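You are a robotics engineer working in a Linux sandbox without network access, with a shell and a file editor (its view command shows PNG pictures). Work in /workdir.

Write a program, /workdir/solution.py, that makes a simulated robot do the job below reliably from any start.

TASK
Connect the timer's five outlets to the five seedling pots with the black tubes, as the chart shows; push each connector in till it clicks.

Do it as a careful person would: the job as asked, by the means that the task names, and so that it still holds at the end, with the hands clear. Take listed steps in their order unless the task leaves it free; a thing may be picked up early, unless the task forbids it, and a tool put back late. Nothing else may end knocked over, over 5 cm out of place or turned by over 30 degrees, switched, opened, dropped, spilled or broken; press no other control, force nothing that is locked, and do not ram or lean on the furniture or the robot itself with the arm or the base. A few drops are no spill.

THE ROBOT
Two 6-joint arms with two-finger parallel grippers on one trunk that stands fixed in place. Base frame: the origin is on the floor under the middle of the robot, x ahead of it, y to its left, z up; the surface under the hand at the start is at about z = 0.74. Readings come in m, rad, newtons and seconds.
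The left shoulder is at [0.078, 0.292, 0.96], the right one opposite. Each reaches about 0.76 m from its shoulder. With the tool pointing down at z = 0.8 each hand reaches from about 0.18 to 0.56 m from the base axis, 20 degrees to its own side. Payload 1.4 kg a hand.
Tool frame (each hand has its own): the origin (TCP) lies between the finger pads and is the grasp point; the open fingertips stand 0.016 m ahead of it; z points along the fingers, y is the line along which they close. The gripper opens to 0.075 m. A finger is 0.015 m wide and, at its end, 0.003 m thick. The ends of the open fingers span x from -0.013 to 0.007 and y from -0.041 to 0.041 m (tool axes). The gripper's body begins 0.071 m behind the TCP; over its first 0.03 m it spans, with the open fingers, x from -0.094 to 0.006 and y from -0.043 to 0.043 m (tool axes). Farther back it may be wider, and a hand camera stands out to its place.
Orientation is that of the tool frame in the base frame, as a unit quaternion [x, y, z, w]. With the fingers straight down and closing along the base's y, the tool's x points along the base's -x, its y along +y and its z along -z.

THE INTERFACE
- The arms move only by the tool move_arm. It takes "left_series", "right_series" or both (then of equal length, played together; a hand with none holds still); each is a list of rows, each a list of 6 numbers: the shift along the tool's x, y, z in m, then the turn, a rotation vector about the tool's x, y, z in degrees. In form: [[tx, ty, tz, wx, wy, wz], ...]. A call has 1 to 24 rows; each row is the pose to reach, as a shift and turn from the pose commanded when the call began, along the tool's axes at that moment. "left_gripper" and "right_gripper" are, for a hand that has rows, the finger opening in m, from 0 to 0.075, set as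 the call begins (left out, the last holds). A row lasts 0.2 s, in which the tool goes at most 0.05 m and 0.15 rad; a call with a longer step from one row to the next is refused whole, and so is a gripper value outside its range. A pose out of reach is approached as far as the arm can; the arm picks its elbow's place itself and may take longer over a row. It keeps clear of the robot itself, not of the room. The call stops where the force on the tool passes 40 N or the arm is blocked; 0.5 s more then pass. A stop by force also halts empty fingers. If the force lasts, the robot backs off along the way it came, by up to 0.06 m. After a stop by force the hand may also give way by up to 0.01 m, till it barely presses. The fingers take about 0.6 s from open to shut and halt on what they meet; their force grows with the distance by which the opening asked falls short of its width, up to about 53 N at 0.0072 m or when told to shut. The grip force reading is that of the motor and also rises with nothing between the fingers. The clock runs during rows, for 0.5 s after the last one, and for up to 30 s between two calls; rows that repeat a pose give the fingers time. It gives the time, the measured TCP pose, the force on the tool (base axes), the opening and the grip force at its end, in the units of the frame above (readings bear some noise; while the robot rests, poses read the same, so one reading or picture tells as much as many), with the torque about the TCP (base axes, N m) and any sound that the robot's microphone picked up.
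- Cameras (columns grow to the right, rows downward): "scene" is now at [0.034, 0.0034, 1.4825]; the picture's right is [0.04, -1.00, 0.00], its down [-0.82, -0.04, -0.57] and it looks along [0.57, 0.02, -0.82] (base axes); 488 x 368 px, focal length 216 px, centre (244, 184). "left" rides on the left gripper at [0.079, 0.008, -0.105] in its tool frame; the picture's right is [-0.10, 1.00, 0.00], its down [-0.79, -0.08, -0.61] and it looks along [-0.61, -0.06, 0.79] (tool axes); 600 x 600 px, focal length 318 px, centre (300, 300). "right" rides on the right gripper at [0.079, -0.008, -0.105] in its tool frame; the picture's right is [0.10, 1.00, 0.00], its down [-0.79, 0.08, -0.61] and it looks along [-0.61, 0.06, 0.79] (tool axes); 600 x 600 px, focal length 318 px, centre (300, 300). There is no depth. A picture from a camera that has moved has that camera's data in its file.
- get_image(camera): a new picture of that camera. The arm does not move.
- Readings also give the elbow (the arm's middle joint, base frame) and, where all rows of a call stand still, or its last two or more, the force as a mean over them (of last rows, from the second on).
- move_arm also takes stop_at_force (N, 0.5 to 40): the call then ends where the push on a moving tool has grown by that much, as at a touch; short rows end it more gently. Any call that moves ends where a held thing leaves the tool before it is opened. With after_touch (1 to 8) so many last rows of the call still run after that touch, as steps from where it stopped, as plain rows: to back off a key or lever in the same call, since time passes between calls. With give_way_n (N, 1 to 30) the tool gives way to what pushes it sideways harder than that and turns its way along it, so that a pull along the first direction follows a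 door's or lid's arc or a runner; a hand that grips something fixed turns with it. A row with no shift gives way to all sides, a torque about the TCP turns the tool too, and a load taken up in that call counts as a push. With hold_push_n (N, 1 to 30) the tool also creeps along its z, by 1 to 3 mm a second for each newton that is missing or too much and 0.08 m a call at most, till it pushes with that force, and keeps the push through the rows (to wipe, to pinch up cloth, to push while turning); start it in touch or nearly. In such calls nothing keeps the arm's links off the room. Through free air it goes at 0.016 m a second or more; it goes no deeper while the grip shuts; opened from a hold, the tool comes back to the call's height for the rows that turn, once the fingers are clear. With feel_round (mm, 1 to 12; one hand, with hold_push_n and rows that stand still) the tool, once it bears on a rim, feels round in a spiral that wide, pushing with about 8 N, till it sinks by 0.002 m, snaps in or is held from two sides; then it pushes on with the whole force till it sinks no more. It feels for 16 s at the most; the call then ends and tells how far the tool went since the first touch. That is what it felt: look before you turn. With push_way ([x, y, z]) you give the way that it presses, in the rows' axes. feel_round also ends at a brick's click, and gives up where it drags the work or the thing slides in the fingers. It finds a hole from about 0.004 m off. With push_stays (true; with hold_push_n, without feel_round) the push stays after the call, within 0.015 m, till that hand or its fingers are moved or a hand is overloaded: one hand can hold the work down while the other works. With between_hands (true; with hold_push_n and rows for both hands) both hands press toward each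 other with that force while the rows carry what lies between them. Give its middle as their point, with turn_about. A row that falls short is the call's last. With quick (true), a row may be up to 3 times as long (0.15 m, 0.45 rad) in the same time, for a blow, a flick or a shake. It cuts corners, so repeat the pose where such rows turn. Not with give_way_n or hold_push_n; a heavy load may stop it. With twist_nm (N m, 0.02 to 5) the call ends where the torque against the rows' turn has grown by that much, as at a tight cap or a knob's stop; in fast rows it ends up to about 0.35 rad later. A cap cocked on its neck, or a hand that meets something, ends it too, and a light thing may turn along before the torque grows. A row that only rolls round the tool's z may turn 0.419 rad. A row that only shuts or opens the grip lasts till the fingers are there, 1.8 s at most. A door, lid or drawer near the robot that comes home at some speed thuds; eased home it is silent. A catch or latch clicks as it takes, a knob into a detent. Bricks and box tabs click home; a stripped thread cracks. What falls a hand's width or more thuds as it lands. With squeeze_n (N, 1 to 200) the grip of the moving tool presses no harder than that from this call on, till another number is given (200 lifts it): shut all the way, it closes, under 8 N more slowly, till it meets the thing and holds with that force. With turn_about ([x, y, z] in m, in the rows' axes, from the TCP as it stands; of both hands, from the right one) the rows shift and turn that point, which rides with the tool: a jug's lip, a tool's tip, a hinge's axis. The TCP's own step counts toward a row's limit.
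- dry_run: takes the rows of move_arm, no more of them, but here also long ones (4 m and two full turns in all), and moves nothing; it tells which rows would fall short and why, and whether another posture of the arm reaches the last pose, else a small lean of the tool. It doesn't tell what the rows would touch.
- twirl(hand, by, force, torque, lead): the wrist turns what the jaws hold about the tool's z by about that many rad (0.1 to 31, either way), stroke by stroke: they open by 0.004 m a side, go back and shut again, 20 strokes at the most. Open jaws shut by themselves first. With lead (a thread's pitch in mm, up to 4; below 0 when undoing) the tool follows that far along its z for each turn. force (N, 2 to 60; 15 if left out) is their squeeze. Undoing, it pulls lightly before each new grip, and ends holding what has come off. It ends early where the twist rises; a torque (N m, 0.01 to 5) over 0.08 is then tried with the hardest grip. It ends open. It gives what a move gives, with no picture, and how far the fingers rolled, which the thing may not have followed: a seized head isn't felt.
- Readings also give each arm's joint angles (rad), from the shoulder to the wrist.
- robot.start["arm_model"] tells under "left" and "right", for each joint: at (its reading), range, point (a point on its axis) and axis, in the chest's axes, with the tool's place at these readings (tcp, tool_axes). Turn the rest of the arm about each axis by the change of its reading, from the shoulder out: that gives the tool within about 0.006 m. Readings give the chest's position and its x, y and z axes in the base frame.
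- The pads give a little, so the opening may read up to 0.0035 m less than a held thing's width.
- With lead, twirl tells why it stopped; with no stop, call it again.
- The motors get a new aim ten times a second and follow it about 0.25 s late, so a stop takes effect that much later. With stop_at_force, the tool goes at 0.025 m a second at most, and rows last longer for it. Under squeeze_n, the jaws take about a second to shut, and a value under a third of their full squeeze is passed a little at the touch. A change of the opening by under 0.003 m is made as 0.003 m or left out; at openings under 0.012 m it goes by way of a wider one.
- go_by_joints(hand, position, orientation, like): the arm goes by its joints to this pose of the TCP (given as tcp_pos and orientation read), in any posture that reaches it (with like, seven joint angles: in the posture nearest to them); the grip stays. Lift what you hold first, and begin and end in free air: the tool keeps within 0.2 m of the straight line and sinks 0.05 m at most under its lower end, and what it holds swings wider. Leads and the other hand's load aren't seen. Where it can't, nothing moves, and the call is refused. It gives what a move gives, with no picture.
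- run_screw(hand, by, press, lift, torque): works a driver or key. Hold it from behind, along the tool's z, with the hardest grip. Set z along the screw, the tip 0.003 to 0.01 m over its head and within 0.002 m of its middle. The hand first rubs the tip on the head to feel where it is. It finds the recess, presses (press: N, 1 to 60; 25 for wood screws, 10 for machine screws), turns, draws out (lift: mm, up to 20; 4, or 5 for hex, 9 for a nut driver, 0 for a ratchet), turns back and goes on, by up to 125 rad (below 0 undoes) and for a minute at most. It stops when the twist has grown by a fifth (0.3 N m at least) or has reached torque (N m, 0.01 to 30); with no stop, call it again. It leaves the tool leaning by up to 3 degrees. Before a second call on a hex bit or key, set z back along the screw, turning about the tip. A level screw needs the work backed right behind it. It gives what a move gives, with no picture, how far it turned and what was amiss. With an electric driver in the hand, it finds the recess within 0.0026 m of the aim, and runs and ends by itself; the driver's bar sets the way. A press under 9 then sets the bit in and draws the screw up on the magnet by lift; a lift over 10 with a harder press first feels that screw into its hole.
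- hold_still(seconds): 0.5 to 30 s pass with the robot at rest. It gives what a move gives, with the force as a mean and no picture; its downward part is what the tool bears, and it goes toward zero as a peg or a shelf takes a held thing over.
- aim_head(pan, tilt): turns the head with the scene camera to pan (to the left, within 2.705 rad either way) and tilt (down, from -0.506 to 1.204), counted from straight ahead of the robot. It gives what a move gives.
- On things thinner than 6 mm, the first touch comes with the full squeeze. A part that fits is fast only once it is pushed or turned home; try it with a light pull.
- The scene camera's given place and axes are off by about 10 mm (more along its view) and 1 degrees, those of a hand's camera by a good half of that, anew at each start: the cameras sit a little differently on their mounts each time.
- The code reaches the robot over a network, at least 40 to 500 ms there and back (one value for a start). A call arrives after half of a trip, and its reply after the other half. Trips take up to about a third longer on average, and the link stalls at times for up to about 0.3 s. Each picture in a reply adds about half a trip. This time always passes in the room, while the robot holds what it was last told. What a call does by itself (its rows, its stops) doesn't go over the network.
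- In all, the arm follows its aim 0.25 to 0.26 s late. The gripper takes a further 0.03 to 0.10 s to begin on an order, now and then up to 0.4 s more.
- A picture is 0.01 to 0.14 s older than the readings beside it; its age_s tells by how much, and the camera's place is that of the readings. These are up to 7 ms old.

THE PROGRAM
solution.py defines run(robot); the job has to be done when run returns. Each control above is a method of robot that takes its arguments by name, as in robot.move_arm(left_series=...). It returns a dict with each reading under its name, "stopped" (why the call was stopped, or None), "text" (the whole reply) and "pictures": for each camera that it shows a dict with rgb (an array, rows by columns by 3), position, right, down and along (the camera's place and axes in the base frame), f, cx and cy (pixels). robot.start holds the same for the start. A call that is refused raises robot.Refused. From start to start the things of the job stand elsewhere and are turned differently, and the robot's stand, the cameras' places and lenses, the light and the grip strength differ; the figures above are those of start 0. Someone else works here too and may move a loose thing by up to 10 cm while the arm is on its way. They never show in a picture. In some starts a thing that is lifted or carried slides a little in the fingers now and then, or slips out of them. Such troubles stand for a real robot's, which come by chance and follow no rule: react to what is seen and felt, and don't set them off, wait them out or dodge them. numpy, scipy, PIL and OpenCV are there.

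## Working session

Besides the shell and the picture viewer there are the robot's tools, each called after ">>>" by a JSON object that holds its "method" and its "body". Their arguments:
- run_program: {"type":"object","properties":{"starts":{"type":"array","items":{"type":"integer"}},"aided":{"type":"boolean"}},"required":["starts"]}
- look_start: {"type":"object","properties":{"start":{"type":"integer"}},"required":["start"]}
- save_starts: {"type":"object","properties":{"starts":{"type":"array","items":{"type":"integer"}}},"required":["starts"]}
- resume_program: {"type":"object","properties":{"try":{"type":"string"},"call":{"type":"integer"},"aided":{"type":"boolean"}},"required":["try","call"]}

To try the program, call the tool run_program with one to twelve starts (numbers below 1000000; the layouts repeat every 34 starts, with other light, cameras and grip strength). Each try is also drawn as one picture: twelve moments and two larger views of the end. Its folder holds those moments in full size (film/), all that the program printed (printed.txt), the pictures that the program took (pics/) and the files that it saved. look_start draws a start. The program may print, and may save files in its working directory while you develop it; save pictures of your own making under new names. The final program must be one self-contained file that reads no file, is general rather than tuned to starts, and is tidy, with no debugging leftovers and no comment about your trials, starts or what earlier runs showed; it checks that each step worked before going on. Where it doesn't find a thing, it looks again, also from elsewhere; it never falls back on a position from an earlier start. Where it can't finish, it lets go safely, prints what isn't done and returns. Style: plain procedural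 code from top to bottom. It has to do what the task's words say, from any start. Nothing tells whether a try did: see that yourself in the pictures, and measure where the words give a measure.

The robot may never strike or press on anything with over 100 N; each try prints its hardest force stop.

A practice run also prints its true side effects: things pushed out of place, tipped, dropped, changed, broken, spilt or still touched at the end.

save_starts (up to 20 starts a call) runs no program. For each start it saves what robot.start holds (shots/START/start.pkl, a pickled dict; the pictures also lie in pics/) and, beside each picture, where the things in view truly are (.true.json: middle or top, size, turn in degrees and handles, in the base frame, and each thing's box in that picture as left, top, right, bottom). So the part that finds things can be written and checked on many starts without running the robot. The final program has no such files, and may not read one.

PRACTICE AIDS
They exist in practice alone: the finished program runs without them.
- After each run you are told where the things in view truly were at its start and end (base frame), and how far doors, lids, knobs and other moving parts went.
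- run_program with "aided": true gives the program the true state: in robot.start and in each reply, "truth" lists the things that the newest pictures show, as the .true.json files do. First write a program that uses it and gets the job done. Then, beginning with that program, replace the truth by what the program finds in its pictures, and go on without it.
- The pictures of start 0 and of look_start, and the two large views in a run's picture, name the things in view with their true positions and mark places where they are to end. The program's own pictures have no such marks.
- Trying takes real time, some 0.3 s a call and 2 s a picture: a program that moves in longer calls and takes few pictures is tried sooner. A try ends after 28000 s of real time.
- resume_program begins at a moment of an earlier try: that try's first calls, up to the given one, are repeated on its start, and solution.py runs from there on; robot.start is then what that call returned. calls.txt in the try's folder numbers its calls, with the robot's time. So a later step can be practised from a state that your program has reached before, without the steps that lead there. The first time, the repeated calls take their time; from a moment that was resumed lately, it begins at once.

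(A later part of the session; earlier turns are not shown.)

```bash
cd /workdir; ls runs | tail -3; cut -c1-220 runs/014_start10/log.txt; grep -v "moved\|absorbed" runs/014_start33/log.txt | cut -c1-220
```

```text
013_start0
014_start10
014_start33
   moved left call 1 t 2.1 err [-2.9  1.  -0.5] surprise [-8.  0.  1.  6.  1. -7.] [-1  1 -1 -1 -1 -1]
   moved right call 1 t 2.1 err [-0.4  1.9 -2.7] surprise [ 4. -0. 10. -3.  1.  2.] [-1  1 -1 -1 -1 -1]
board score 0.59535503 0.43799999999999994 -0.05600000000000005
   moved left call 4 t 7.0 err [ 1.  -1.9 -0.9] surprise [ 2.  6. -0. -9. -0.  4.] [ 1  1 -1 -1  1  1]
   holes left call 5 [0, 1, 2, 3, 4, 5, 6, 7] of 13 dots
   absorbed 8 points, rms px 0.06 local [-0.   0.   0.   0.1 -0.1 -0. ]
   moved left call 6 t 9.3 err [-0.7  0.7  1. ] surprise [-1. -7.  7. -3. -0.  2.] [ 1  1 -1 -1  1 -1]
   holes left call 7 [0, 1, 2, 3, 4, 6, 7, 8, 9] of 17 dots
   absorbed 9 points, rms px 0.04 local [ 0.1 -0.2 -0.2  1.4 -0.1 -1. ]
   moved left call 8 t 12.2 err [-0.8 -0.9  1.2] surprise [ 3.  4. -9. 13.  2.  5.] [-1 -1  1  1 -1  1]
   holes left call 9 [0, 1, 5, 6] of 11 dots
   absorbed 4 points, rms px 0.07 local [-0.4  0.3  0.2 -3.3 -0.5 -0.6]
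   moved left call 10 t 15.1 err [-1.1 -0.  -0.5] surprise [-1. -4.  5. -5. -7. -6.] [-1 -1  1 -1 -1 -1]
   holes left call 11 [0, 1, 2, 3, 4, 5, 6] of 15 dots
   absorbed 7 points, rms px 0.06 local [-0.2 -0.1  0.1 -0.2  0.1 -1.1]
   tips [201.5552 253.     380.0607 249.    ] [203.7109 266.6813 376.8608 251.9744]
   moved left call 12 t 17.8 err [-1.1 -0.4 -1.3] surprise [ 4. -2.  9. -9.  1.  0.] [ 1  1 -1  1  1  1]
   holes left call 13 [0, 1, 2, 3, 4, 5, 6, 7, 8] of 19 dots
   absorbed 9 points, rms px 0.05 local [-0.   0.2  0.1 -0.5 -0.4  0.2]
   moved left call 14 t 19.8 err [0.1 0.5 1.6] surprise [-0. -2. -2.  7.  0. -0.] [ 1  1 -1 -1  1 -1]
   holes left call 15 [0, 1, 2, 3, 4, 6, 8, 9] of 17 dots
   absorbed 8 points, rms px 0.05 local [-0.1 -0.2 -0.3  0.9  0.1  0. ]
   moved left call 16 t 22.7 err [-0.8  0.2 -1.1] surprise [4. 1. 3. 2. 2. 2.] [-1 -1  1  1 -1  1]
   holes left call 17 [0, 1, 2, 5, 6] of 12 dots
   absorbed 5 points, rms px 0.05 local [-0.5 -0.5 -0.2 -3.9  0.3 -2.2]
   moved left call 18 t 25.6 err [ 0.1 -0.5  2. ] surprise [ 4. -1. -9. 12.  5.  3.] [-1 -1  1 -1 -1 -1]
   holes left call 19 [0, 1, 2, 3, 4, 5, 6, 7] of 15 dots
   absorbed 8 points, rms px 0.07 local [-0.4 -0.2  0.4  0.2 -0.1 -1.5]
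   tips [200.8787 262.5    380.0436 249.    ] [203.7512 268.9933 377.7331 254.4051]
   absorbed 2 points, rms px 0.09 local [-0.3  0.   0.1  0.1 -0.1 -1.4]
   moved left call 20 t 28.3 err [ 1.5 -0.4 -2.4] surprise [ -3.   4.   6. -12.  -4.  -7.] [ 1  1 -1  1  1  1]
   holes left call 21 [] of 0 dots
   moved left call 22 t 32.0 err [2.3 0.1 0.6] surprise [ 2.  4. -7. -1. -2.  4.] [-1  1 -1  1  1 -1]
   moved right call 23 t 34.7 err [-1.1 -0.6 -5.6] surprise [ -1.  13.  10. -12.  -1.   2.] [ 1  1  1 -1  1  1]
   holes right call 24 [0, 1, 2, 3, 4, 6, 7, 8, 9] of 16 dots
   absorbed 9 points, rms px 0.04 local [ 0.  -0.  -0.  -0.  -0.   0.2]
   moved right call 25 t 36.9 err [-0.3 -3.8  0.9] surprise [ -6. -12.  10.   2.  -4.  -1.] [ 1  1 -1 -1  1  1]
   holes right call 26 [0, 1, 2, 3, 4, 5, 6, 7] of 15 dots
   absorbed 8 points, rms px 0.06 local [ 0.2  0.   0.  -1.8 -0.4  0.3]
   moved right call 27 t 39.6 err [ 1.  -0.4  0.1] surprise [ 1.  4. -2.  1.  7.  5.] [-1 -1  1  1  1  1]
   holes right call 28 [3, 4, 7, 8] of 12 dots
   absorbed 4 points, rms px 0.1 local [-0.1  0.  -0.   0.6  0.1  0.5]
   moved right call 29 t 42.5 err [0.3 0.3 0.1] surprise [-1.  7. -8. 11. -5. -4.] [-1  1 -1  1 -1 -1]
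   holes right call 30 [0, 1, 2, 3, 4, 7, 8, 9] of 18 dots
   absorbed 8 points, rms px 0.06 local [-0.2  0.3  0.1 -0.4  0.1  0.8]
   tips [206.75   255.     399.8964 251.25  ] [208.243  259.9738 394.9262 276.3627]
   moved right call 31 t 45.1 err [0.4 0.8 0.9] surprise [ 3. -3.  2. -4.  1. -2.] [ 1  1 -1  1  1  1]
   holes right call 32 [0, 1, 2, 3, 4, 5, 6, 7, 8, 9] of 19 dots
   absorbed 10 points, rms px 0.05 local [-0.  -0.4  0.3  1.1 -0.6 -0.7]
   moved right call 33 t 47.2 err [-1.6 -0.9  2.6] surprise [-0. -6. -4. 15. -3. -3.] [ 1  1 -1 -1  1 -1]
   holes right call 34 [0, 1, 2, 3, 4, 5, 7] of 14 dots
   absorbed 7 points, rms px 0.06 local [ 0.1  0.1 -0.1 -1.5 -0.1  0.1]
   moved right call 35 t 50.2 err [ 1.7 -0.5  1.9] surprise [-2. -4. -2. -1.  5.  2.] [-1 -1  1  1  1  1]
   holes right call 36 [2, 3, 4, 7, 8] of 9 dots
   absorbed 5 points, rms px 0.1 local [-0.2  0.2 -0.   0.7  0.2  0.8]
   moved right call 37 t 53.1 err [-0.5  0.8 -1.3] surprise [ 4.  5. -0.  0.  2.  5.] [-1  1  1 -1 -1 -1]
   holes right call 38 [0, 1, 2, 3, 4, 5, 6, 7, 8, 9] of 26 dots
   absorbed 10 points, rms px 0.08 local [-0.3  0.5  0.1 -0.7  0.1  0.5]
   tips [206.6263 255.     398.5514 272.25  ] [210.0112 259.56   396.2948 275.6055]
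   absorbed 2 points, rms px 0.2 local [-0.2  0.1 -0.1 -0.6  0.2  0.2]
   moved right call 39 t 55.8 err [ 1.3  0.  -1.7] surprise [ -2.   2.   8. -13.   0.   0.] [ 1  1 -1  1  1  1]
   holes right call 40 [] of 1 dots
   moved right call 41 t 58.9 err [-0.  -3.1 -1. ] surprise [ -8.   5.  -1.  -5.  -1. -11.] [-1  1 -1  1  1 -1]
   moved left call 42 t 61.4 err [-0.2 -0.4 -2.3] surprise [ 3.  1.  8. -7.  1.  2.] [ 1  1 -1  1  1  1]
   moved right call 42 t 61.4 err [1.  0.7 2.8] surprise [ 5. -1. -9.  2.  2.  2.] [ 1 -1  1  1  1  1]
   holes left call 43 [1, 2, 3, 4, 5, 6, 7] of 15 dots
   absorbed 7 points, rms px 0.11 local [ 0.3  0.4  1.1 -0.1 -2.  -0.4]
   holes right call 44 [0, 1, 2, 3, 6, 7, 8] of 16 dots
   absorbed 7 points, rms px 0.07 local [ 0.5 -0.5  1.   1.9 -2.2 -1.1]
END [ 0.4547 -0.0632  0.7752 -0.0083] [ -2.2  20.5  -8.5   3.    3.8 -36.6   4.    4.4 -16.3  -1.7  -1.3  -0.2  -4.9   3.6   0.1   7.8  -5.2  -6.2] [-17.    8.2  10.7   2.6 -12.3 -70.7   0.3  -1.2 -16.5   0.7   1.7  -1.1
 [ -2.5 -10.7  -9.2 -12.8 -11.1  -6.5]] [[  4.3  13.   14.1   8.3  10.5   5.3]
 [ -5.6  -8.5  -7.7 -12.   -7.7  -7.1]]
board score 0.6804663 0.5539999999999999 0.13199999999999995
   holes left call 5 [0, 1, 2, 3, 4, 5, 6, 7] of 15 dots
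   holes left call 7 [0, 1, 2, 3, 4, 6, 7, 8, 9] of 12 dots
   holes left call 9 [0, 1, 2, 5, 6] of 11 dots
   holes left call 11 [0, 1, 2, 3, 4, 5, 6, 7] of 15 dots
   tips [202.7078 240.75   392.4676 252.5   ] [226.3088 282.6433 395.6515 268.7569]
   holes left call 13 [0, 1, 2, 3, 4, 5, 6, 7, 8] of 15 dots
   holes left call 15 [0, 1, 2, 3, 4, 6, 7, 8, 9] of 17 dots
   holes left call 17 [0, 1, 2, 3, 5, 6] of 11 dots
   holes left call 19 [0, 1, 2, 3, 4, 5, 6, 7, 8] of 16 dots
   tips [217.5334 269.25   392.3888 252.5   ] [225.6926 282.8468 395.5246 268.679 ]
   holes left call 21 [] of 1 dots
   holes right call 24 [0, 1, 3, 4, 6, 7, 8, 9] of 12 dots
   holes right call 26 [0, 1, 2, 3, 4, 5, 6, 7] of 15 dots
   holes right call 28 [3, 4, 7, 8] of 10 dots
   holes right call 30 [0, 2, 3, 4, 7, 8, 9] of 14 dots
   tips [212.3712 257.25   394.8125 261.5   ] [205.9123 260.6194 382.0291 274.2844]
   holes right call 32 [0, 1, 2, 3, 4, 5, 6, 7, 8, 9] of 16 dots
   holes right call 34 [0, 1, 2, 3, 4, 5, 6, 7] of 16 dots
   holes right call 36 [1, 2, 3, 4, 7, 8] of 11 dots
   holes right call 38 [0, 1, 2, 3, 4, 6, 7, 8, 9] of 25 dots
   tips [202.057  259.     385.0874 272.75  ] [204.213  260.3715 380.7384 273.6831]
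   holes right call 40 [] of 0 dots
   holes left call 43 [1, 2, 3, 4, 5, 6, 7] of 20 dots
   holes right call 44 [0, 1, 3, 6, 7, 8, 9] of 9 dots
END [0.5473 0.1447 0.7757 0.0116] [-11.5  10.9  -3.3  53.5  21.2  66.9   4.8  -0.6 -15.    1.6  -0.7  -4.9   0.6  -2.4  -1.8  -4.6 -10.4   7. ] [ 20.   18.5  -3.   14.7  47.1  35.7   2.9  -1.8 -17.8  -1.2  -0.1  -0.9  -1
 [ -3.3 -11.3  -6.1  -8.7  -8.2  -6.2]] [[  4.3  18.   13.2  10.   10.3   6.2]
 [ -3.4 -14.1  -8.7 -12.  -10.4  -6.8]]
```

```bash
cd /workdir && ls && ls dev dev/p tmp runs && cat dev/build.py && cat dev/p/10_head.py dev/p/20_arm.py
```

```text
dev
pics
runs
shots
solution.py
start0
tmp
dev:
anchor.py
ba.py
ba2.py
base.py
base2.py
build.py
fingers.py
fitboard.py
fitkin.py
fitkin2.py
kin.py
ortho.py
ov.py
p
sfm.py
stiff.py
x_collect.py

dev/p:
10_head.py
20_arm.py
30_cal.py
60_setup.py

runs:
002_start1
004_start0
005_start0
005_start34
006_start0
007_start0
008_start0
009_start0
010_start0
011_start0
012_start0
013_start0
014_start10
014_start33

tmp:
a.png
ba.pkl
ba2.pkl
log.txt
scenes0.png
scenes12.png
scenes16.png
scenes24.png
scenes4.png
scenes8.png
t1.py
t2.py
t3.py
t4.py
tracks.pkl
import sys,glob,re
def source(final=False,extra=None):
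    parts=sorted(glob.glob('/workdir/dev/p/[0-9]*.py'))
    s=''.join(open(p).read() for p in parts)
    if final: s=''.join(l for l in s.splitlines(True) if not l.rstrip().endswith('#D'))
    if extra: s+='\n\n'+open(extra).read()
    return s
def load():
    import types
    m=types.ModuleType('sol'); exec(compile(source(),'sol','exec'),m.__dict__); return m
if __name__=='__main__':
    a=sys.argv[1:]
    s=source('final' in a,next((x for x in a if x.endswith('.py')),None)); compile(s,'solution.py','exec')
    open('/workdir/solution.py','w').write(s); print(len(s.splitlines()),'lines')
"""Connect the drip timer's five outlets to the seedling pots as the chart shows.

The hand cameras are calibrated on the fingertips and on the board's ten holes. Then, line by line, one end of
a tube is picked up, tugged to see which connector is its other end, and both ends are pushed in till they click.
Lengths are in metres. A yaw of 0 points into the board (the base's +x).
"""
from types import SimpleNamespace

import cv2
import numpy as np
from scipy.optimize import least_squares, linear_sum_assignment
from scipy.spatial.transform import Rotation
import pickle, os, traceback  #D
np.set_printoptions(precision=4, suppress=True, linewidth=220)  #D
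LOG = open('log.txt', 'w') if 'runs' in os.getcwd() else None  #D
def note(*a): print(*a, file=LOG, flush=True)  #D
def mm(v): return (np.asarray(v) * 1000).round(1)  #D

SIDES = ('left', 'right')
OUTWARD = {'left': 1, 'right': -1}
OTHER = {'left': 'right', 'right': 'left'}
FORWARD, LEFT, UP = np.eye(3)

# The board, measured from the hole of outlet 3: outlets 1 to 5, then the pots' sockets from left to right.
HOLES = np.array([[0, 0.0362 * k, 0] for k in (2, 1, 0, -1, -2)]
                 + [[0, y, 0.032] for y in (0.2521, 0.1663, -0.1661, -0.2516, -0.3371)])
TABLE_Z = 0.74
OUTLET_HEIGHT = 0.035

# A connector, along its axis from its middle: rings (station, radius) of the six-sided body and of the nipple.
BODY = ((-0.019, 0.0037), (-0.009, 0.007), (0.011, 0.007), (0.013, 0.0055))
NIPPLE = ((0.013, 0.0025), (0.0205, 0.0025), (0.023, 0.0018))
NOSE = 0.023
LYING_Z = TABLE_Z + 0.006

# The arms: the joints that exist, their stiffness (N m / rad) and how far friction lets them trail (rad).
JOINTS = [0, 1, 3, 4, 5, 6]
STIFFNESS = np.array([80.0, 80.0, 80.0, 10.0, 10.0, 10.0])
TRAIL = np.array([0.005, 0.012, 0.009, 0.009, 0.010, 0.008])
WRIST_HANGS = 3.17  # sum of the pitch joints at which the hand's weight swings through the wrist's backlash
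WIDE = 0.075
FINGERTIP = np.array([0.0055, 0.0, 0.0157])  # the lowest corner of the fingers, in the tool frame
TILT = 36.0

# One arm's part of the calibration, and how uncertain each number is at first.
OFFSETS, BACKLASH, LEAN, SHIFT = slice(0, 6), 6, slice(7, 9), slice(9, 12)
MOUNT_SHIFT, MOUNT_TURN, LOCAL = slice(12, 15), slice(15, 18), slice(18, 24)
ARM_SPREAD = np.repeat([0.04, 0.012, 0.015, 0.006, 0.012, 0.011, 0.0012, 0.003], [6, 1, 2, 3, 3, 3, 3, 3])
BOARD_SPREAD = np.array([0.025, 0.025, 0.002, 0.04])


class GiveUp(Exception):
    """The job cannot be carried on."""


# ---------------------------------------------------------------- geometry

def turn(vector):
    return cv2.Rodrigues(np.asarray(vector, float))[0]


def turn_vector(matrix):
    return Rotation.from_matrix(matrix).as_rotvec()


def wrap(degrees):
    return (degrees + 180) % 360 - 180


def heading(yaw):
    return np.array([np.cos(np.radians(yaw)), np.sin(np.radians(yaw)), 0.0])


def tool_axes(yaw, tilt, lean=0.0):
    """Fingers down, tilted forward along the heading and leaned about it."""
    return Rotation.from_euler('ZXY', [yaw, lean, 180 - tilt], degrees=True).as_matrix()


def on_board(job, points, board=None):
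    """Board coordinates to base coordinates."""
    board = job.cal[:4] if board is None else board
    return np.asarray(points) @ turn(UP * board[3]).T + board[:3]


def from_board(job, points):
    return (np.asarray(points) - job.cal[:3]) @ turn(UP * job.cal[3])


# ---------------------------------------------------------------- arms

def new_arm(start, side):
    model = start['arm_model'][side]
    axes = np.array(model['axis'])[JOINTS]
    first = 4 + len(ARM_SPREAD) * SIDES.index(side)
    return SimpleNamespace(
        side=side, part=slice(first, first + len(ARM_SPREAD)), chest=np.array(start['chest position']),
        axes=axes / np.linalg.norm(axes, axis=1)[:, None], points=np.array(model['point'])[JOINTS],
        zero=np.array(model['at'])[JOINTS], limits=np.array(model['range'])[JOINTS].T, tcp=np.array(model['tcp']),
        tool=Rotation.from_matrix(np.array(model['tool_axes']).T).as_matrix(),
        command=np.array(start[side + '_joint angles'])[JOINTS], lag=np.array([TRAIL, -TRAIL]))


def kinematics(arm, q):
    """Nominal tool position, tool axes and Jacobian."""
    axes, points, rotation, origin = np.zeros((6, 3)), np.zeros((6, 3)), np.eye(3), arm.chest
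    for j in range(6):
        axes[j], points[j] = rotation @ arm.axes[j], rotation @ arm.points[j] + origin
        rotation = rotation @ turn(arm.axes[j] * (q[j] - arm.zero[j]))
        origin = points[j] - rotation @ arm.points[j]
    tcp = rotation @ arm.tcp + origin
    return tcp, rotation @ arm.tool, np.vstack([np.cross(axes, tcp - points).T, axes.T])


def calibrated(arm, cal, q):
    """Where the tool really is when the joints read q."""
    c = cal[arm.part]
    actual = q + c[OFFSETS]
    actual[3] += c[BACKLASH] * np.tanh((WRIST_HANGS - q[1:4].sum()) / 0.05)
    tcp, axes, jacobian = kinematics(arm, actual)
    lean, shoulder = turn([*c[LEAN], 0]), arm.chest + arm.points[0]
    return shoulder + lean @ (tcp - shoulder) + c[SHIFT] + c[LOCAL][:3], turn(c[LOCAL][3:]) @ lean @ axes, jacobian


def joints(job, side):
    return np.array(job.reading[side + '_joint angles'])[JOINTS]


def hand_pose(job, side):
    """The tool's real pose now; the TCP reading is finer than the joint readings."""
    arm, q = job.arms[side], joints(job, side)
    tcp, axes, _ = calibrated(arm, job.cal, q)
    return tcp + job.reading[side + '_tcp_pos'] - kinematics(arm, q)[0], axes


def solve(job, side, position, axes, q=None):
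    """Joint readings for a real pose, within the limits and with the position first; also how far they miss it."""
    arm = job.arms[side]
    low, high = arm.limits + [[0.07], [-0.07]]
    low[2] = 0.45
    if q is None:
        wrist = position - 0.17 * axes[:, 2] - 0.04 * axes[:, 0] - arm.points[0]
        q = np.array([-np.arctan2(wrist[1], wrist[0]), 0.6, 1.7, 0.6, 1.57, 0.0])
    weight = np.repeat([1.0, 0.08], 3)
    for _ in range(40):
        tcp, tool, jacobian = calibrated(arm, job.cal, q)
        error = np.r_[position - tcp, turn_vector(axes @ tool.T)] * weight
        jacobian, free = jacobian * weight[:, None], np.ones(6, bool)
        for _ in range(2):
            step = np.linalg.solve((jacobian * free).T @ (jacobian * free) + 2e-5 * np.eye(6), error @ jacobian * free)
            free &= ~(((q <= low) & (step < 0)) | ((q >= high) & (step > 0)))
        if np.abs(step).max() < 1e-4:
            break
        q = np.clip(q + step * min(1.0, 0.4 / np.abs(step).max()), low, high)
    return q, np.linalg.norm(error)


def play(job, paths, grip=None, speed=0.04):
    """Send commanded joint paths (one for each moving hand) as rows. Returns False if the robot stopped early."""
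    poses = {}
    for side, path in paths.items():
        arm = job.arms[side]
        poses[side] = [(arm.command, *kinematics(arm, arm.command)[:2])]
        for q in path:
            last, tcp, tool = poses[side][-1]
            goal = kinematics(arm, q)
            count = int(max(np.linalg.norm(goal[0] - tcp) / speed, np.linalg.norm(turn_vector(tool.T @ goal[1])) / 0.13,
                            np.abs(q - last).max() / 0.2)) + 1
            poses[side] += [(k, *kinematics(arm, k)[:2]) for k in np.linspace(last, q, count + 1)[1:]]
    length = max(len(series) for series in poses.values())
    job.heard = ''
    for first in range(0, length - 1, 24):
        call = {}
        for side, series in poses.items():
            series = (series + series[-1:] * length)[first:min(first + 25, length)]
            _, origin, frame = series[0]
            call[side + '_series'] = [[*map(float, (tcp - origin) @ frame),
                                       *map(float, np.degrees(turn_vector(frame.T @ tool)))] for _, tcp, tool in series[1:]]
            job.arms[side].command = series[-1][0]
            if grip is not None:
                call[side + '_gripper'] = float(grip)
        job.reading = job.robot.move_arm(**call)
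        job.heard += str(job.reading.get('heard', ''))
        odd = [l for l in job.reading['text'].split('\n') if not l.startswith(('left_', 'right_', 'chest', 'head', 'time_s', 'left joints', 'right joints', 'truth', 'stops so far'))]  #D
        job.calls += 1  #D
        if odd: note('   call', job.calls, 't', job.reading['time_s'], odd)  #D
        if job.reading['stopped'] or 'out of reach' in job.reading['text']:
            for side in paths:
                job.arms[side].command = joints(job, side) - job.arms[side].lag.mean(0)
            return False
    return True


def line_to(job, side, waypoints, speed=0.04):
    """Joint readings along straight lines through real poses, from where the hand is."""
    q, path = joints(job, side), []
    position, axes = hand_pose(job, side)
    for goal, goal_axes in waypoints:
        swing = turn_vector(goal_axes @ axes.T)
        count = int(max(np.linalg.norm(goal - position) / (0.95 * speed), np.linalg.norm(swing) / 0.12)) + 1
        for k in np.arange(1, count + 1) / count:
            q, _ = solve(job, side, position + k * (goal - position), turn(k * swing) @ axes, q)
            path.append(q)
        position, axes = goal, goal_axes
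    return path


def lead(job, side, path):
    """Commands that bring the joints to these readings in spite of sag and friction, and the way each joint last goes."""
    arm, q = job.arms[side], joints(job, side)
    lag, way, commands = q - arm.command, np.zeros(6), []
    lag = np.clip(lag, arm.lag.min(0) - 0.005, arm.lag.max(0) + 0.005)
    for goal in path:
        moves = np.abs(goal - q) > 0.003
        way = np.where(moves, np.sign(goal - q), way)
        lag = np.where(moves, np.where(way > 0, arm.lag[1], arm.lag[0]), lag)
        q = np.where(moves, goal, q)
        commands.append(goal - lag)
    return commands, way


def move(job, routes, grip=None, speed=0.04, free=True, rest=0):
    """Move hands through real poses. In free air the joints' lag is learned from where they come to rest."""
    led = {side: lead(job, side, line_to(job, side, route, speed)) for side, route in routes.items()}
    done = play(job, {side: path + path[-1:] * rest for side, (path, _) in led.items()}, grip, min(0.047, 1.5 * speed))
    for side, (_, way) in led.items() if done and free else ():
        arm = job.arms[side]
        surprise = joints(job, side) - arm.command - np.where(way > 0, arm.lag[1], arm.lag[0])
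        arm.lag += np.clip(surprise, -0.015, 0.015) * np.abs(way) * np.array([0.25 - 0.1 * way, 0.25 + 0.1 * way])
        note('   moved', side, 'call', job.calls, 't', job.reading['time_s'], 'err', mm(hand_pose(job, side)[0] - routes[side][-1][0]), 'surprise', mm(surprise).round(0), way.astype(int))  #D
    return done


def set_grip(job, side, opening):
    play(job, {side: [job.arms[side].command] * 3}, opening)
    return job.reading[side + '_opening']


def transit(job, side, position, axes, height=0.88):
    """Waypoints up to a clear height, across and down to a pose."""
    here, here_axes = hand_pose(job, side)
    if np.linalg.norm((position - here)[:2]) < 0.03:
        return [(position, axes)]
    route = [(np.r_[here[:2], height], here_axes)] if here[2] < height - 0.01 else []
    route += [(np.r_[position[:2], height], axes)] if position[2] < height - 0.01 else []
    return route + [(position, axes)]


def parking(job, side):
    return transit(job, side, np.array([0.27, 0.48 * OUTWARD[side], 1.02]), tool_axes(0, 10), 0.95)
```

```bash
cd /workdir && cat dev/p/30_cal.py dev/p/60_setup.py dev/x_collect.py
```

```text
# ---------------------------------------------------------------- pictures and calibration

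def project(view, points):
    local = (np.asarray(points) - view.position) @ view.axes
    return local[..., :2] / np.maximum(local[..., 2:], 0.01) * view.f + view.centre


def rectify(view, image, origin, down, across, shape):
    """Resample a picture on a plane: row i and column j lie at origin + i * down + j * across."""
    i, j = np.indices(shape)[..., None]
    pixels = project(view, origin + i * down + j * across).astype(np.float32)
    return cv2.remap(image, pixels[..., 0], pixels[..., 1], cv2.INTER_LINEAR)


def new_view(picture):
    return SimpleNamespace(
        rgb=np.asarray(picture['rgb'], np.float32), f=picture['f'], centre=np.array([picture['cx'], picture['cy']]) - 0.5,
        position=np.array(picture['position']), axes=np.c_[picture['right'], picture['down'], picture['along']])


def placed(view, cal):
    """A hand camera's view at the pose that this calibration gives it."""
    c = cal[view.arm.part]
    tcp, tool, _ = calibrated(view.arm, cal, view.q)
    return SimpleNamespace(**{**vars(view), 'tcp': tcp + tool @ view.fine, 'tool': tool,
                              'position': tcp + tool @ (view.mount + c[MOUNT_SHIFT]),
                              'axes': tool @ turn(c[MOUNT_TURN]) @ view.mount_axes})


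def take_picture(job, side):
    reply = job.robot.get_image(camera=side)
    view = new_view(reply['pictures'][side])
    job.calls += 1  #D
    view.truth = reply.get('truth'); view.call = job.calls; view.opening = job.reading[side + '_opening']  #D
    view.arm, view.q = job.arms[side], joints(job, side)
    tcp, tool, _ = kinematics(view.arm, view.q)
    view.mount, view.mount_axes = (view.position - tcp) @ tool, tool.T @ view.axes
    view.fine = (job.reading[side + '_tcp_pos'] - tcp) @ tool
    if LOG: pickle.dump((SimpleNamespace(**{**vars(view), 'rgb': view.rgb.astype(np.uint8)}), job.cal, job.cov, {k: v for k, v in job.reading.items() if k not in ('pictures', 'truth', 'text')}), open('view%04d.pkl' % job.calls, 'wb'))  #D
    return view


def slopes(predict, cal, arm):
    value = predict(cal).ravel()
    jacobian = np.zeros((len(value), len(cal)))
    for k in [*range(4), *range(len(cal))[arm.part]]:
        jacobian[:, k] = (predict(cal + 1e-5 * np.eye(len(cal))[k]).ravel() - value) / 1e-5
    return value, jacobian


def absorb(job, arm, predict, measured, noise):
    """Iterated Kalman update of the calibration with measured pixels."""
    cal = job.cal
    for _ in range(3):
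        value, jacobian = slopes(predict, cal, arm)
        gain = np.linalg.solve(jacobian @ job.cov @ jacobian.T + noise ** 2 * np.eye(len(value)), jacobian @ job.cov).T
        cal = job.cal + gain @ (np.ravel(measured) - value + jacobian @ (cal - job.cal))
    cov = job.cov - gain @ jacobian @ job.cov
    job.cal, job.cov = cal, (cov + cov.T) / 2
    note('   absorbed', len(value) // 2, 'points, rms px', np.sqrt(np.mean((predict(cal).ravel() - np.ravel(measured)) ** 2)).round(2), 'local', mm(cal[arm.part][LOCAL]))  #D


def find_dots(job, view):
    """Pixels of dark dots in a light surround, of the holes' size, on the plane of the board's face."""
    step = 0.0005
    origin = on_board(job, [0, 0.36, 0.1])
    down, across = -UP * step, (on_board(job, -LEFT) - on_board(job, 0 * LEFT)) * step
    face = cv2.GaussianBlur(rectify(view, view.rgb[..., 0] + view.rgb[..., 2], origin, down, across, (340, 1620)), (0, 0), 1.2)
    i, j = np.indices((25, 25)) - 12
    radius = np.hypot(i, j)
    ring = cv2.erode(face, (np.abs(radius - 11) < 0.8).astype(np.uint8))
    core = cv2.filter2D(face, -1, (radius < 4) / np.sum(radius < 4))
    contrast = (ring - core) / (ring + core + 20)
    dots = []
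    for row, column in np.argwhere((contrast > 0.07) & (contrast == cv2.dilate(contrast, np.ones((15, 15))))):
        spot = np.array([column, row], float)
        for _ in range(4):
            patch = cv2.getRectSubPix(face, (25, 25), tuple(spot))
            weight = np.clip(0.8 * ring[row, column] + 0.2 * core[row, column] - patch, 0, None) * (radius < 10.5) + 1e-9
            spot += np.array([np.sum(weight * j), np.sum(weight * i)]) / weight.sum()
        dots.append(project(view, origin + spot[1] * down + spot[0] * across))
    return np.array(dots).reshape(-1, 2)


def match_dots(expected, spread, dots, candidates):
    """The likeliest pairing of holes with dots: each single pair is tried and extended greedily."""
    def likelihoods(mean, cov, pairs):
        scores = np.full((len(HOLES), len(dots)), -np.inf)
        for h in set(candidates) - set(pairs):
            block = cov[2 * h:2 * h + 2, 2 * h:2 * h + 2]
            miss = dots - mean[2 * h:2 * h + 2]
            distance = np.sum(miss @ np.linalg.inv(block) * miss, axis=1)
            scores[h] = np.where(distance < 20, 8 - 0.5 * distance - 0.5 * np.log(np.linalg.det(block)), -np.inf)
        scores[:, list(pairs.values())] = -np.inf
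        return scores

    best, best_total = {}, 3.0
    for h, d in np.argwhere(np.isfinite(likelihoods(expected, spread, {}))):
        mean, cov, pairs, total = expected, spread, {}, 0.0
        scores = likelihoods(mean, cov, pairs)
        while not pairs or scores[h, d] > 0:
            total, pairs[h], rows = total + scores[h, d], d, slice(2 * h, 2 * h + 2)
            gain = cov[:, rows] @ np.linalg.inv(cov[rows, rows])
            mean, cov = mean + gain @ (dots[d] - mean[rows]), cov - gain @ cov[rows]
            scores = likelihoods(mean, cov, pairs)
            h, d = np.unravel_index(scores.argmax(), scores.shape)
        if total > best_total:
            best, best_total = pairs, total
    return best


def register(job, view):
    """Refine the calibration on the free holes that a picture shows. Returns the placed view, with their pixels."""
    local = np.arange(len(job.cal))[view.arm.part][LOCAL]
    job.cal, job.cov = job.cal.copy(), job.cov.copy()
    job.cal[local], job.cov[local], job.cov[:, local] = 0, 0, 0
    job.cov[local, local] = ARM_SPREAD[LOCAL] ** 2 * (9 if abs(view.q[1:4].sum() - WRIST_HANGS) < 0.12 else 1)

    def predict(cal):
        return project(placed(view, cal), on_board(job, HOLES, cal[:4]))

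    expected, jacobian = slopes(predict, job.cal, view.arm)
    candidates = [h for h in range(len(HOLES)) if h not in job.plugged and np.abs(expected[2 * h:2 * h + 2] - 300).max() < 380]
    dots = find_dots(job, placed(view, job.cal))
    pairs = match_dots(expected, jacobian @ job.cov @ jacobian.T + np.eye(len(expected)), dots, candidates)
    note('   holes', view.arm.side, 'call', view.call, sorted(map(int, pairs)), 'of', len(dots), 'dots')  #D
    if pairs:
        absorb(job, view.arm, lambda cal: predict(cal)[list(pairs)], dots[list(pairs.values())], 0.4)
    view = placed(view, job.cal)
    view.holes = {h: dots[d] for h, d in pairs.items()}
    return view


def find_fingertips(views):
    """Pixels of the two open fingertips: the gripper is what stays dark in all of a hand's pictures."""
    light = np.max([cv2.GaussianBlur(view.rgb.max(2), (0, 0), 0.6) for view in views], axis=0)
    level = 0.5 * (np.median(light[480:580, 240:360]) + np.percentile(light[160:300, 130:470], 30))
    dark = cv2.resize(light, None, fx=4, fy=4, interpolation=cv2.INTER_CUBIC) < level
    labels = cv2.connectedComponents(cv2.morphologyEx(dark.astype(np.uint8), cv2.MORPH_OPEN, np.ones((7, 7))))[1]
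    gripper = labels == np.bincount(labels[1900:2300, 960:1440].ravel())[1:].argmax() + 1
    tips = []
    for columns in (slice(0, 1200), slice(1200, 2400)):
        rows, across = np.nonzero(gripper[:, columns])
        end = rows < rows.min() + 10
        tips.append([(across[end].mean() + columns.start + 0.5) / 4 - 0.5, rows.min() / 4 - 0.5])
    return np.array(tips)


def calibrate_mount(job, views):
    tips = FINGERTIP + np.outer([-0.5, 0.5], LEFT) * (job.reading[views[0].arm.side + '_opening'] + 0.0032)

    def predict(cal):
        view = placed(views[-1], cal)
        return project(view, view.tcp + tips @ view.tool.T)

    found = find_fingertips(views)
    note('   tips', found.ravel(), predict(job.cal).ravel())  #D
    if np.abs(found - predict(job.cal)).max() > 110 or abs(np.diff(found - predict(job.cal), axis=0)[0, 1]) > 8:
        return False
    absorb(job, views[0].arm, predict, found, 0.5)
    return True


def find_board(job):
    """The rough place of outlet 3, from the green timer in the head camera's picture."""
    for pan, tilt in ((0.0, 0.95), (0.4, 0.85), (-0.4, 0.85), (0.0, 0.7)):
        job.reading = job.robot.aim_head(pan=pan, tilt=tilt)
        view = new_view(job.robot.get_image(camera='scene')['pictures']['scene'])
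        job.calls += 2  #D
        origin, step = np.array([0.85, 0.6, TABLE_Z + 0.06]), 0.004
        top = rectify(view, view.rgb, origin, -FORWARD * step, -LEFT * step, (160, 300))
        green = np.clip(((top[..., 1] - top[..., [0, 2]].max(2)) / (top.sum(2) + 30) - 0.04) / 0.05, 0, 1)
        score = cv2.blur(green, (48, 22)) - 1.3 * (cv2.blur(green, (72, 36)) - 0.407 * cv2.blur(green, (48, 22)))
        row, column = np.unravel_index(score.argmax(), score.shape)
        note('board score', score.max(), origin[0] - row * step - 0.02, origin[1] - column * step)  #D
        if score.max() > 0.4:
            return np.array([origin[0] - row * step - 0.02, origin[1] - column * step, TABLE_Z + OUTLET_HEIGHT, 0.0])
    raise GiveUp('the timer was not found')


# ---------------------------------------------------------------- getting to know the place

def look_from(job, side, place, yaw, tilt):
    """Take a picture with the hand at a place given as (x, y from outlet 3, height over the floor)."""
    position = np.r_[on_board(job, [place[0], place[1], 0])[:2], place[2]]
    move(job, {side: transit(job, side, position, tool_axes(yaw, tilt), 0.0)}, WIDE, rest=1)
    return register(job, take_picture(job, side))


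def calibrate_hand(job, side):
    """Look at the board from several sides. Returns the views."""
    out, views = OUTWARD[side], []
    for shift in (0.0, -0.03, 0.02):
        for x, y, z, yaw, tilt in ((-0.16, 0.13, 0.92, 0, 25), (-0.12, 0.0, 0.87, -10, 36),
                                   (-0.12, 0.14, 0.87, 35, 30), (-0.11, 0.25, 0.86, -15, 36)):
            views.append(look_from(job, side, (x + shift, (y + shift) * out, z - shift), yaw * out, tilt))
        if sum(len(view.holes) >= 3 for view in views) >= 3 and calibrate_mount(job, views):
            return views
    raise GiveUp('the %s camera could not be calibrated on the board' % side)


def overhead(job, side):
    position = on_board(job, [-0.23, 0.24 * OUTWARD[side], 0])
    return transit(job, side, np.array([max(position[0], 0.23), position[1], 1.02]), tool_axes(0, 8), 0.92)


def new_job(robot):
    return SimpleNamespace(
        robot=robot, reading=robot.start, heard='', arms={side: new_arm(robot.start, side) for side in SIDES},
        calls=0,  #D
        cal=np.zeros(4 + 2 * len(ARM_SPREAD)), cov=np.diag(np.r_[BOARD_SPREAD, ARM_SPREAD, ARM_SPREAD] ** 2),
        plugged=set())


def run(robot):
    job = new_job(robot)
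    move(job, {side: parking(job, side) for side in SIDES}, WIDE)
    job.cal[:4] = find_board(job)
    keep = {}
    for side in SIDES:
        keep[side] = calibrate_hand(job, side)
        keep['chart' + side] = look_from(job, side, (-0.08, 0.08 * OUTWARD[side], 1.04), -10 * OUTWARD[side], 55)
        move(job, {side: parking(job, side)})
    move(job, {side: overhead(job, side) for side in SIDES}, rest=1)
    keep['top'] = [register(job, take_picture(job, side)) for side in SIDES]
    for v in keep['left'] + keep['right'] + keep['top'] + [keep['chartleft'], keep['chartright']]: v.rgb = v.rgb.astype(np.uint8)
    pickle.dump((keep, job.cal, job.cov), open('keep.pkl', 'wb'))
    note('END', job.cal[:4], mm(job.cal[4:22]), mm(job.cal[28:46]), mm(job.arms['left'].lag), mm(job.arms['right'].lag))
```

```bash
cd /workdir && ls runs/014_start10 runs/014_start10/pics shots | head -120; cat runs/014_start10/log.txt | head -80
```

```text
runs/014_start10:
calls.txt
film
film.png
keep.pkl
log.txt
pics
printed.txt
solution.py
view0005.pkl
view0007.pkl
view0009.pkl
view0011.pkl
view0013.pkl
view0015.pkl
view0017.pkl
view0019.pkl
view0021.pkl
view0024.pkl
view0026.pkl
view0028.pkl
view0030.pkl
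view0032.pkl
view0034.pkl
view0036.pkl
view0038.pkl
view0040.pkl
view0043.pkl
view0044.pkl

runs/014_start10/pics:
000_left.json
000_left.png
000_right.json
000_right.png
000_scene.json
000_scene.png
003_scene.json
003_scene.png
005_left.json
005_left.png
008_left.json
008_left.png
010_left.json
010_left.png
013_left.json
013_left.png
015_left.json
015_left.png
017_left.json
017_left.png
020_left.json
020_left.png
022_left.json
022_left.png
025_left.json
025_left.png
029_right.json
029_right.png
031_right.json
031_right.png
033_right.json
033_right.png
036_right.json
036_right.png
039_right.json
039_right.png
041_right.json
041_right.png
044_right.json
044_right.png
046_right.json
046_right.png
049_right.json
049_right.png
053_left.json
053_left.png
054_right.json
054_right.png

shots:
0
1
10
11
12
13
14
15
16
17
18
19
2
20
21
22
23
24
25
26
27
28
29
3
30
31
32
33
34
35
4
5
6
7
8
9
   moved left call 1 t 2.1 err [-2.9  1.  -0.5] surprise [-8.  0.  1.  6.  1. -7.] [-1  1 -1 -1 -1 -1]
   moved right call 1 t 2.1 err [-0.4  1.9 -2.7] surprise [ 4. -0. 10. -3.  1.  2.] [-1  1 -1 -1 -1 -1]
board score 0.59535503 0.43799999999999994 -0.05600000000000005
   moved left call 4 t 7.0 err [ 1.  -1.9 -0.9] surprise [ 2.  6. -0. -9. -0.  4.] [ 1  1 -1 -1  1  1]
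   holes left call 5 [0, 1, 2, 3, 4, 5, 6, 7] of 13 dots
   absorbed 8 points, rms px 0.06 local [-0.   0.   0.   0.1 -0.1 -0. ]
   moved left call 6 t 9.3 err [-0.7  0.7  1. ] surprise [-1. -7.  7. -3. -0.  2.] [ 1  1 -1 -1  1 -1]
   holes left call 7 [0, 1, 2, 3, 4, 6, 7, 8, 9] of 17 dots
   absorbed 9 points, rms px 0.04 local [ 0.1 -0.2 -0.2  1.4 -0.1 -1. ]
   moved left call 8 t 12.2 err [-0.8 -0.9  1.2] surprise [ 3.  4. -9. 13.  2.  5.] [-1 -1  1  1 -1  1]
   holes left call 9 [0, 1, 5, 6] of 11 dots
   absorbed 4 points, rms px 0.07 local [-0.4  0.3  0.2 -3.3 -0.5 -0.6]
   moved left call 10 t 15.1 err [-1.1 -0.  -0.5] surprise [-1. -4.  5. -5. -7. -6.] [-1 -1  1 -1 -1 -1]
   holes left call 11 [0, 1, 2, 3, 4, 5, 6] of 15 dots
   absorbed 7 points, rms px 0.06 local [-0.2 -0.1  0.1 -0.2  0.1 -1.1]
   tips [201.5552 253.     380.0607 249.    ] [203.7109 266.6813 376.8608 251.9744]
   moved left call 12 t 17.8 err [-1.1 -0.4 -1.3] surprise [ 4. -2.  9. -9.  1.  0.] [ 1  1 -1  1  1  1]
   holes left call 13 [0, 1, 2, 3, 4, 5, 6, 7, 8] of 19 dots
   absorbed 9 points, rms px 0.05 local [-0.   0.2  0.1 -0.5 -0.4  0.2]
   moved left call 14 t 19.8 err [0.1 0.5 1.6] surprise [-0. -2. -2.  7.  0. -0.] [ 1  1 -1 -1  1 -1]
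   holes left call 15 [0, 1, 2, 3, 4, 6, 8, 9] of 17 dots
   absorbed 8 points, rms px 0.05 local [-0.1 -0.2 -0.3  0.9  0.1  0. ]
   moved left call 16 t 22.7 err [-0.8  0.2 -1.1] surprise [4. 1. 3. 2. 2. 2.] [-1 -1  1  1 -1  1]
   holes left call 17 [0, 1, 2, 5, 6] of 12 dots
   absorbed 5 points, rms px 0.05 local [-0.5 -0.5 -0.2 -3.9  0.3 -2.2]
   moved left call 18 t 25.6 err [ 0.1 -0.5  2. ] surprise [ 4. -1. -9. 12.  5.  3.] [-1 -1  1 -1 -1 -1]
   holes left call 19 [0, 1, 2, 3, 4, 5, 6, 7] of 15 dots
   absorbed 8 points, rms px 0.07 local [-0.4 -0.2  0.4  0.2 -0.1 -1.5]
   tips [200.8787 262.5    380.0436 249.    ] [203.7512 268.9933 377.7331 254.4051]
   absorbed 2 points, rms px 0.09 local [-0.3  0.   0.1  0.1 -0.1 -1.4]
   moved left call 20 t 28.3 err [ 1.5 -0.4 -2.4] surprise [ -3.   4.   6. -12.  -4.  -7.] [ 1  1 -1  1  1  1]
   holes left call 21 [] of 0 dots
   moved left call 22 t 32.0 err [2.3 0.1 0.6] surprise [ 2.  4. -7. -1. -2.  4.] [-1  1 -1  1  1 -1]
   moved right call 23 t 34.7 err [-1.1 -0.6 -5.6] surprise [ -1.  13.  10. -12.  -1.   2.] [ 1  1  1 -1  1  1]
   holes right call 24 [0, 1, 2, 3, 4, 6, 7, 8, 9] of 16 dots
   absorbed 9 points, rms px 0.04 local [ 0.  -0.  -0.  -0.  -0.   0.2]
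   moved right call 25 t 36.9 err [-0.3 -3.8  0.9] surprise [ -6. -12.  10.   2.  -4.  -1.] [ 1  1 -1 -1  1  1]
   holes right call 26 [0, 1, 2, 3, 4, 5, 6, 7] of 15 dots
   absorbed 8 points, rms px 0.06 local [ 0.2  0.   0.  -1.8 -0.4  0.3]
   moved right call 27 t 39.6 err [ 1.  -0.4  0.1] surprise [ 1.  4. -2.  1.  7.  5.] [-1 -1  1  1  1  1]
   holes right call 28 [3, 4, 7, 8] of 12 dots
   absorbed 4 points, rms px 0.1 local [-0.1  0.  -0.   0.6  0.1  0.5]
   moved right call 29 t 42.5 err [0.3 0.3 0.1] surprise [-1.  7. -8. 11. -5. -4.] [-1  1 -1  1 -1 -1]
   holes right call 30 [0, 1, 2, 3, 4, 7, 8, 9] of 18 dots
   absorbed 8 points, rms px 0.06 local [-0.2  0.3  0.1 -0.4  0.1  0.8]
   tips [206.75   255.     399.8964 251.25  ] [208.243  259.9738 394.9262 276.3627]
   moved right call 31 t 45.1 err [0.4 0.8 0.9] surprise [ 3. -3.  2. -4.  1. -2.] [ 1  1 -1  1  1  1]
   holes right call 32 [0, 1, 2, 3, 4, 5, 6, 7, 8, 9] of 19 dots
   absorbed 10 points, rms px 0.05 local [-0.  -0.4  0.3  1.1 -0.6 -0.7]
   moved right call 33 t 47.2 err [-1.6 -0.9  2.6] surprise [-0. -6. -4. 15. -3. -3.] [ 1  1 -1 -1  1 -1]
   holes right call 34 [0, 1, 2, 3, 4, 5, 7] of 14 dots
   absorbed 7 points, rms px 0.06 local [ 0.1  0.1 -0.1 -1.5 -0.1  0.1]
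   moved right call 35 t 50.2 err [ 1.7 -0.5  1.9] surprise [-2. -4. -2. -1.  5.  2.] [-1 -1  1  1  1  1]
   holes right call 36 [2, 3, 4, 7, 8] of 9 dots
   absorbed 5 points, rms px 0.1 local [-0.2  0.2 -0.   0.7  0.2  0.8]
   moved right call 37 t 53.1 err [-0.5  0.8 -1.3] surprise [ 4.  5. -0.  0.  2.  5.] [-1  1  1 -1 -1 -1]
   holes right call 38 [0, 1, 2, 3, 4, 5, 6, 7, 8, 9] of 26 dots
   absorbed 10 points, rms px 0.08 local [-0.3  0.5  0.1 -0.7  0.1  0.5]
   tips [206.6263 255.     398.5514 272.25  ] [210.0112 259.56   396.2948 275.6055]
   absorbed 2 points, rms px 0.2 local [-0.2  0.1 -0.1 -0.6  0.2  0.2]
   moved right call 39 t 55.8 err [ 1.3  0.  -1.7] surprise [ -2.   2.   8. -13.   0.   0.] [ 1  1 -1  1  1  1]
   holes right call 40 [] of 1 dots
   moved right call 41 t 58.9 err [-0.  -3.1 -1. ] surprise [ -8.   5.  -1.  -5.  -1. -11.] [-1  1 -1  1  1 -1]
   moved left call 42 t 61.4 err [-0.2 -0.4 -2.3] surprise [ 3.  1.  8. -7.  1.  2.] [ 1  1 -1  1  1  1]
   moved right call 42 t 61.4 err [1.  0.7 2.8] surprise [ 5. -1. -9.  2.  2.  2.] [ 1 -1  1  1  1  1]
   holes left call 43 [1, 2, 3, 4, 5, 6, 7] of 15 dots
   absorbed 7 points, rms px 0.11 local [ 0.3  0.4  1.1 -0.1 -2.  -0.4]
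   holes right call 44 [0, 1, 2, 3, 6, 7, 8] of 16 dots
   absorbed 7 points, rms px 0.07 local [ 0.5 -0.5  1.   1.9 -2.2 -1.1]
END [ 0.4547 -0.0632  0.7752 -0.0083] [ -2.2  20.5  -8.5   3.    3.8 -36.6   4.    4.4 -16.3  -1.7  -1.3  -0.2  -4.9   3.6   0.1   7.8  -5.2  -6.2] [-17.    8.2  10.7   2.6 -12.3 -70.7   0.3  -1.2 -16.5   0.7   1.7  -1.1  -6.3  -1.8   9.8  -1.2   3.8  -7.2] [[  7.1  12.5  14.7   9.4  10.6   7.7]
 [ -2.5 -10.7  -9.2 -12.8 -11.1  -6.5]] [[  4.3  13.   14.1   8.3  10.5   5.3]
 [ -5.6  -8.5  -7.7 -12.   -7.7  -7.1]]
```

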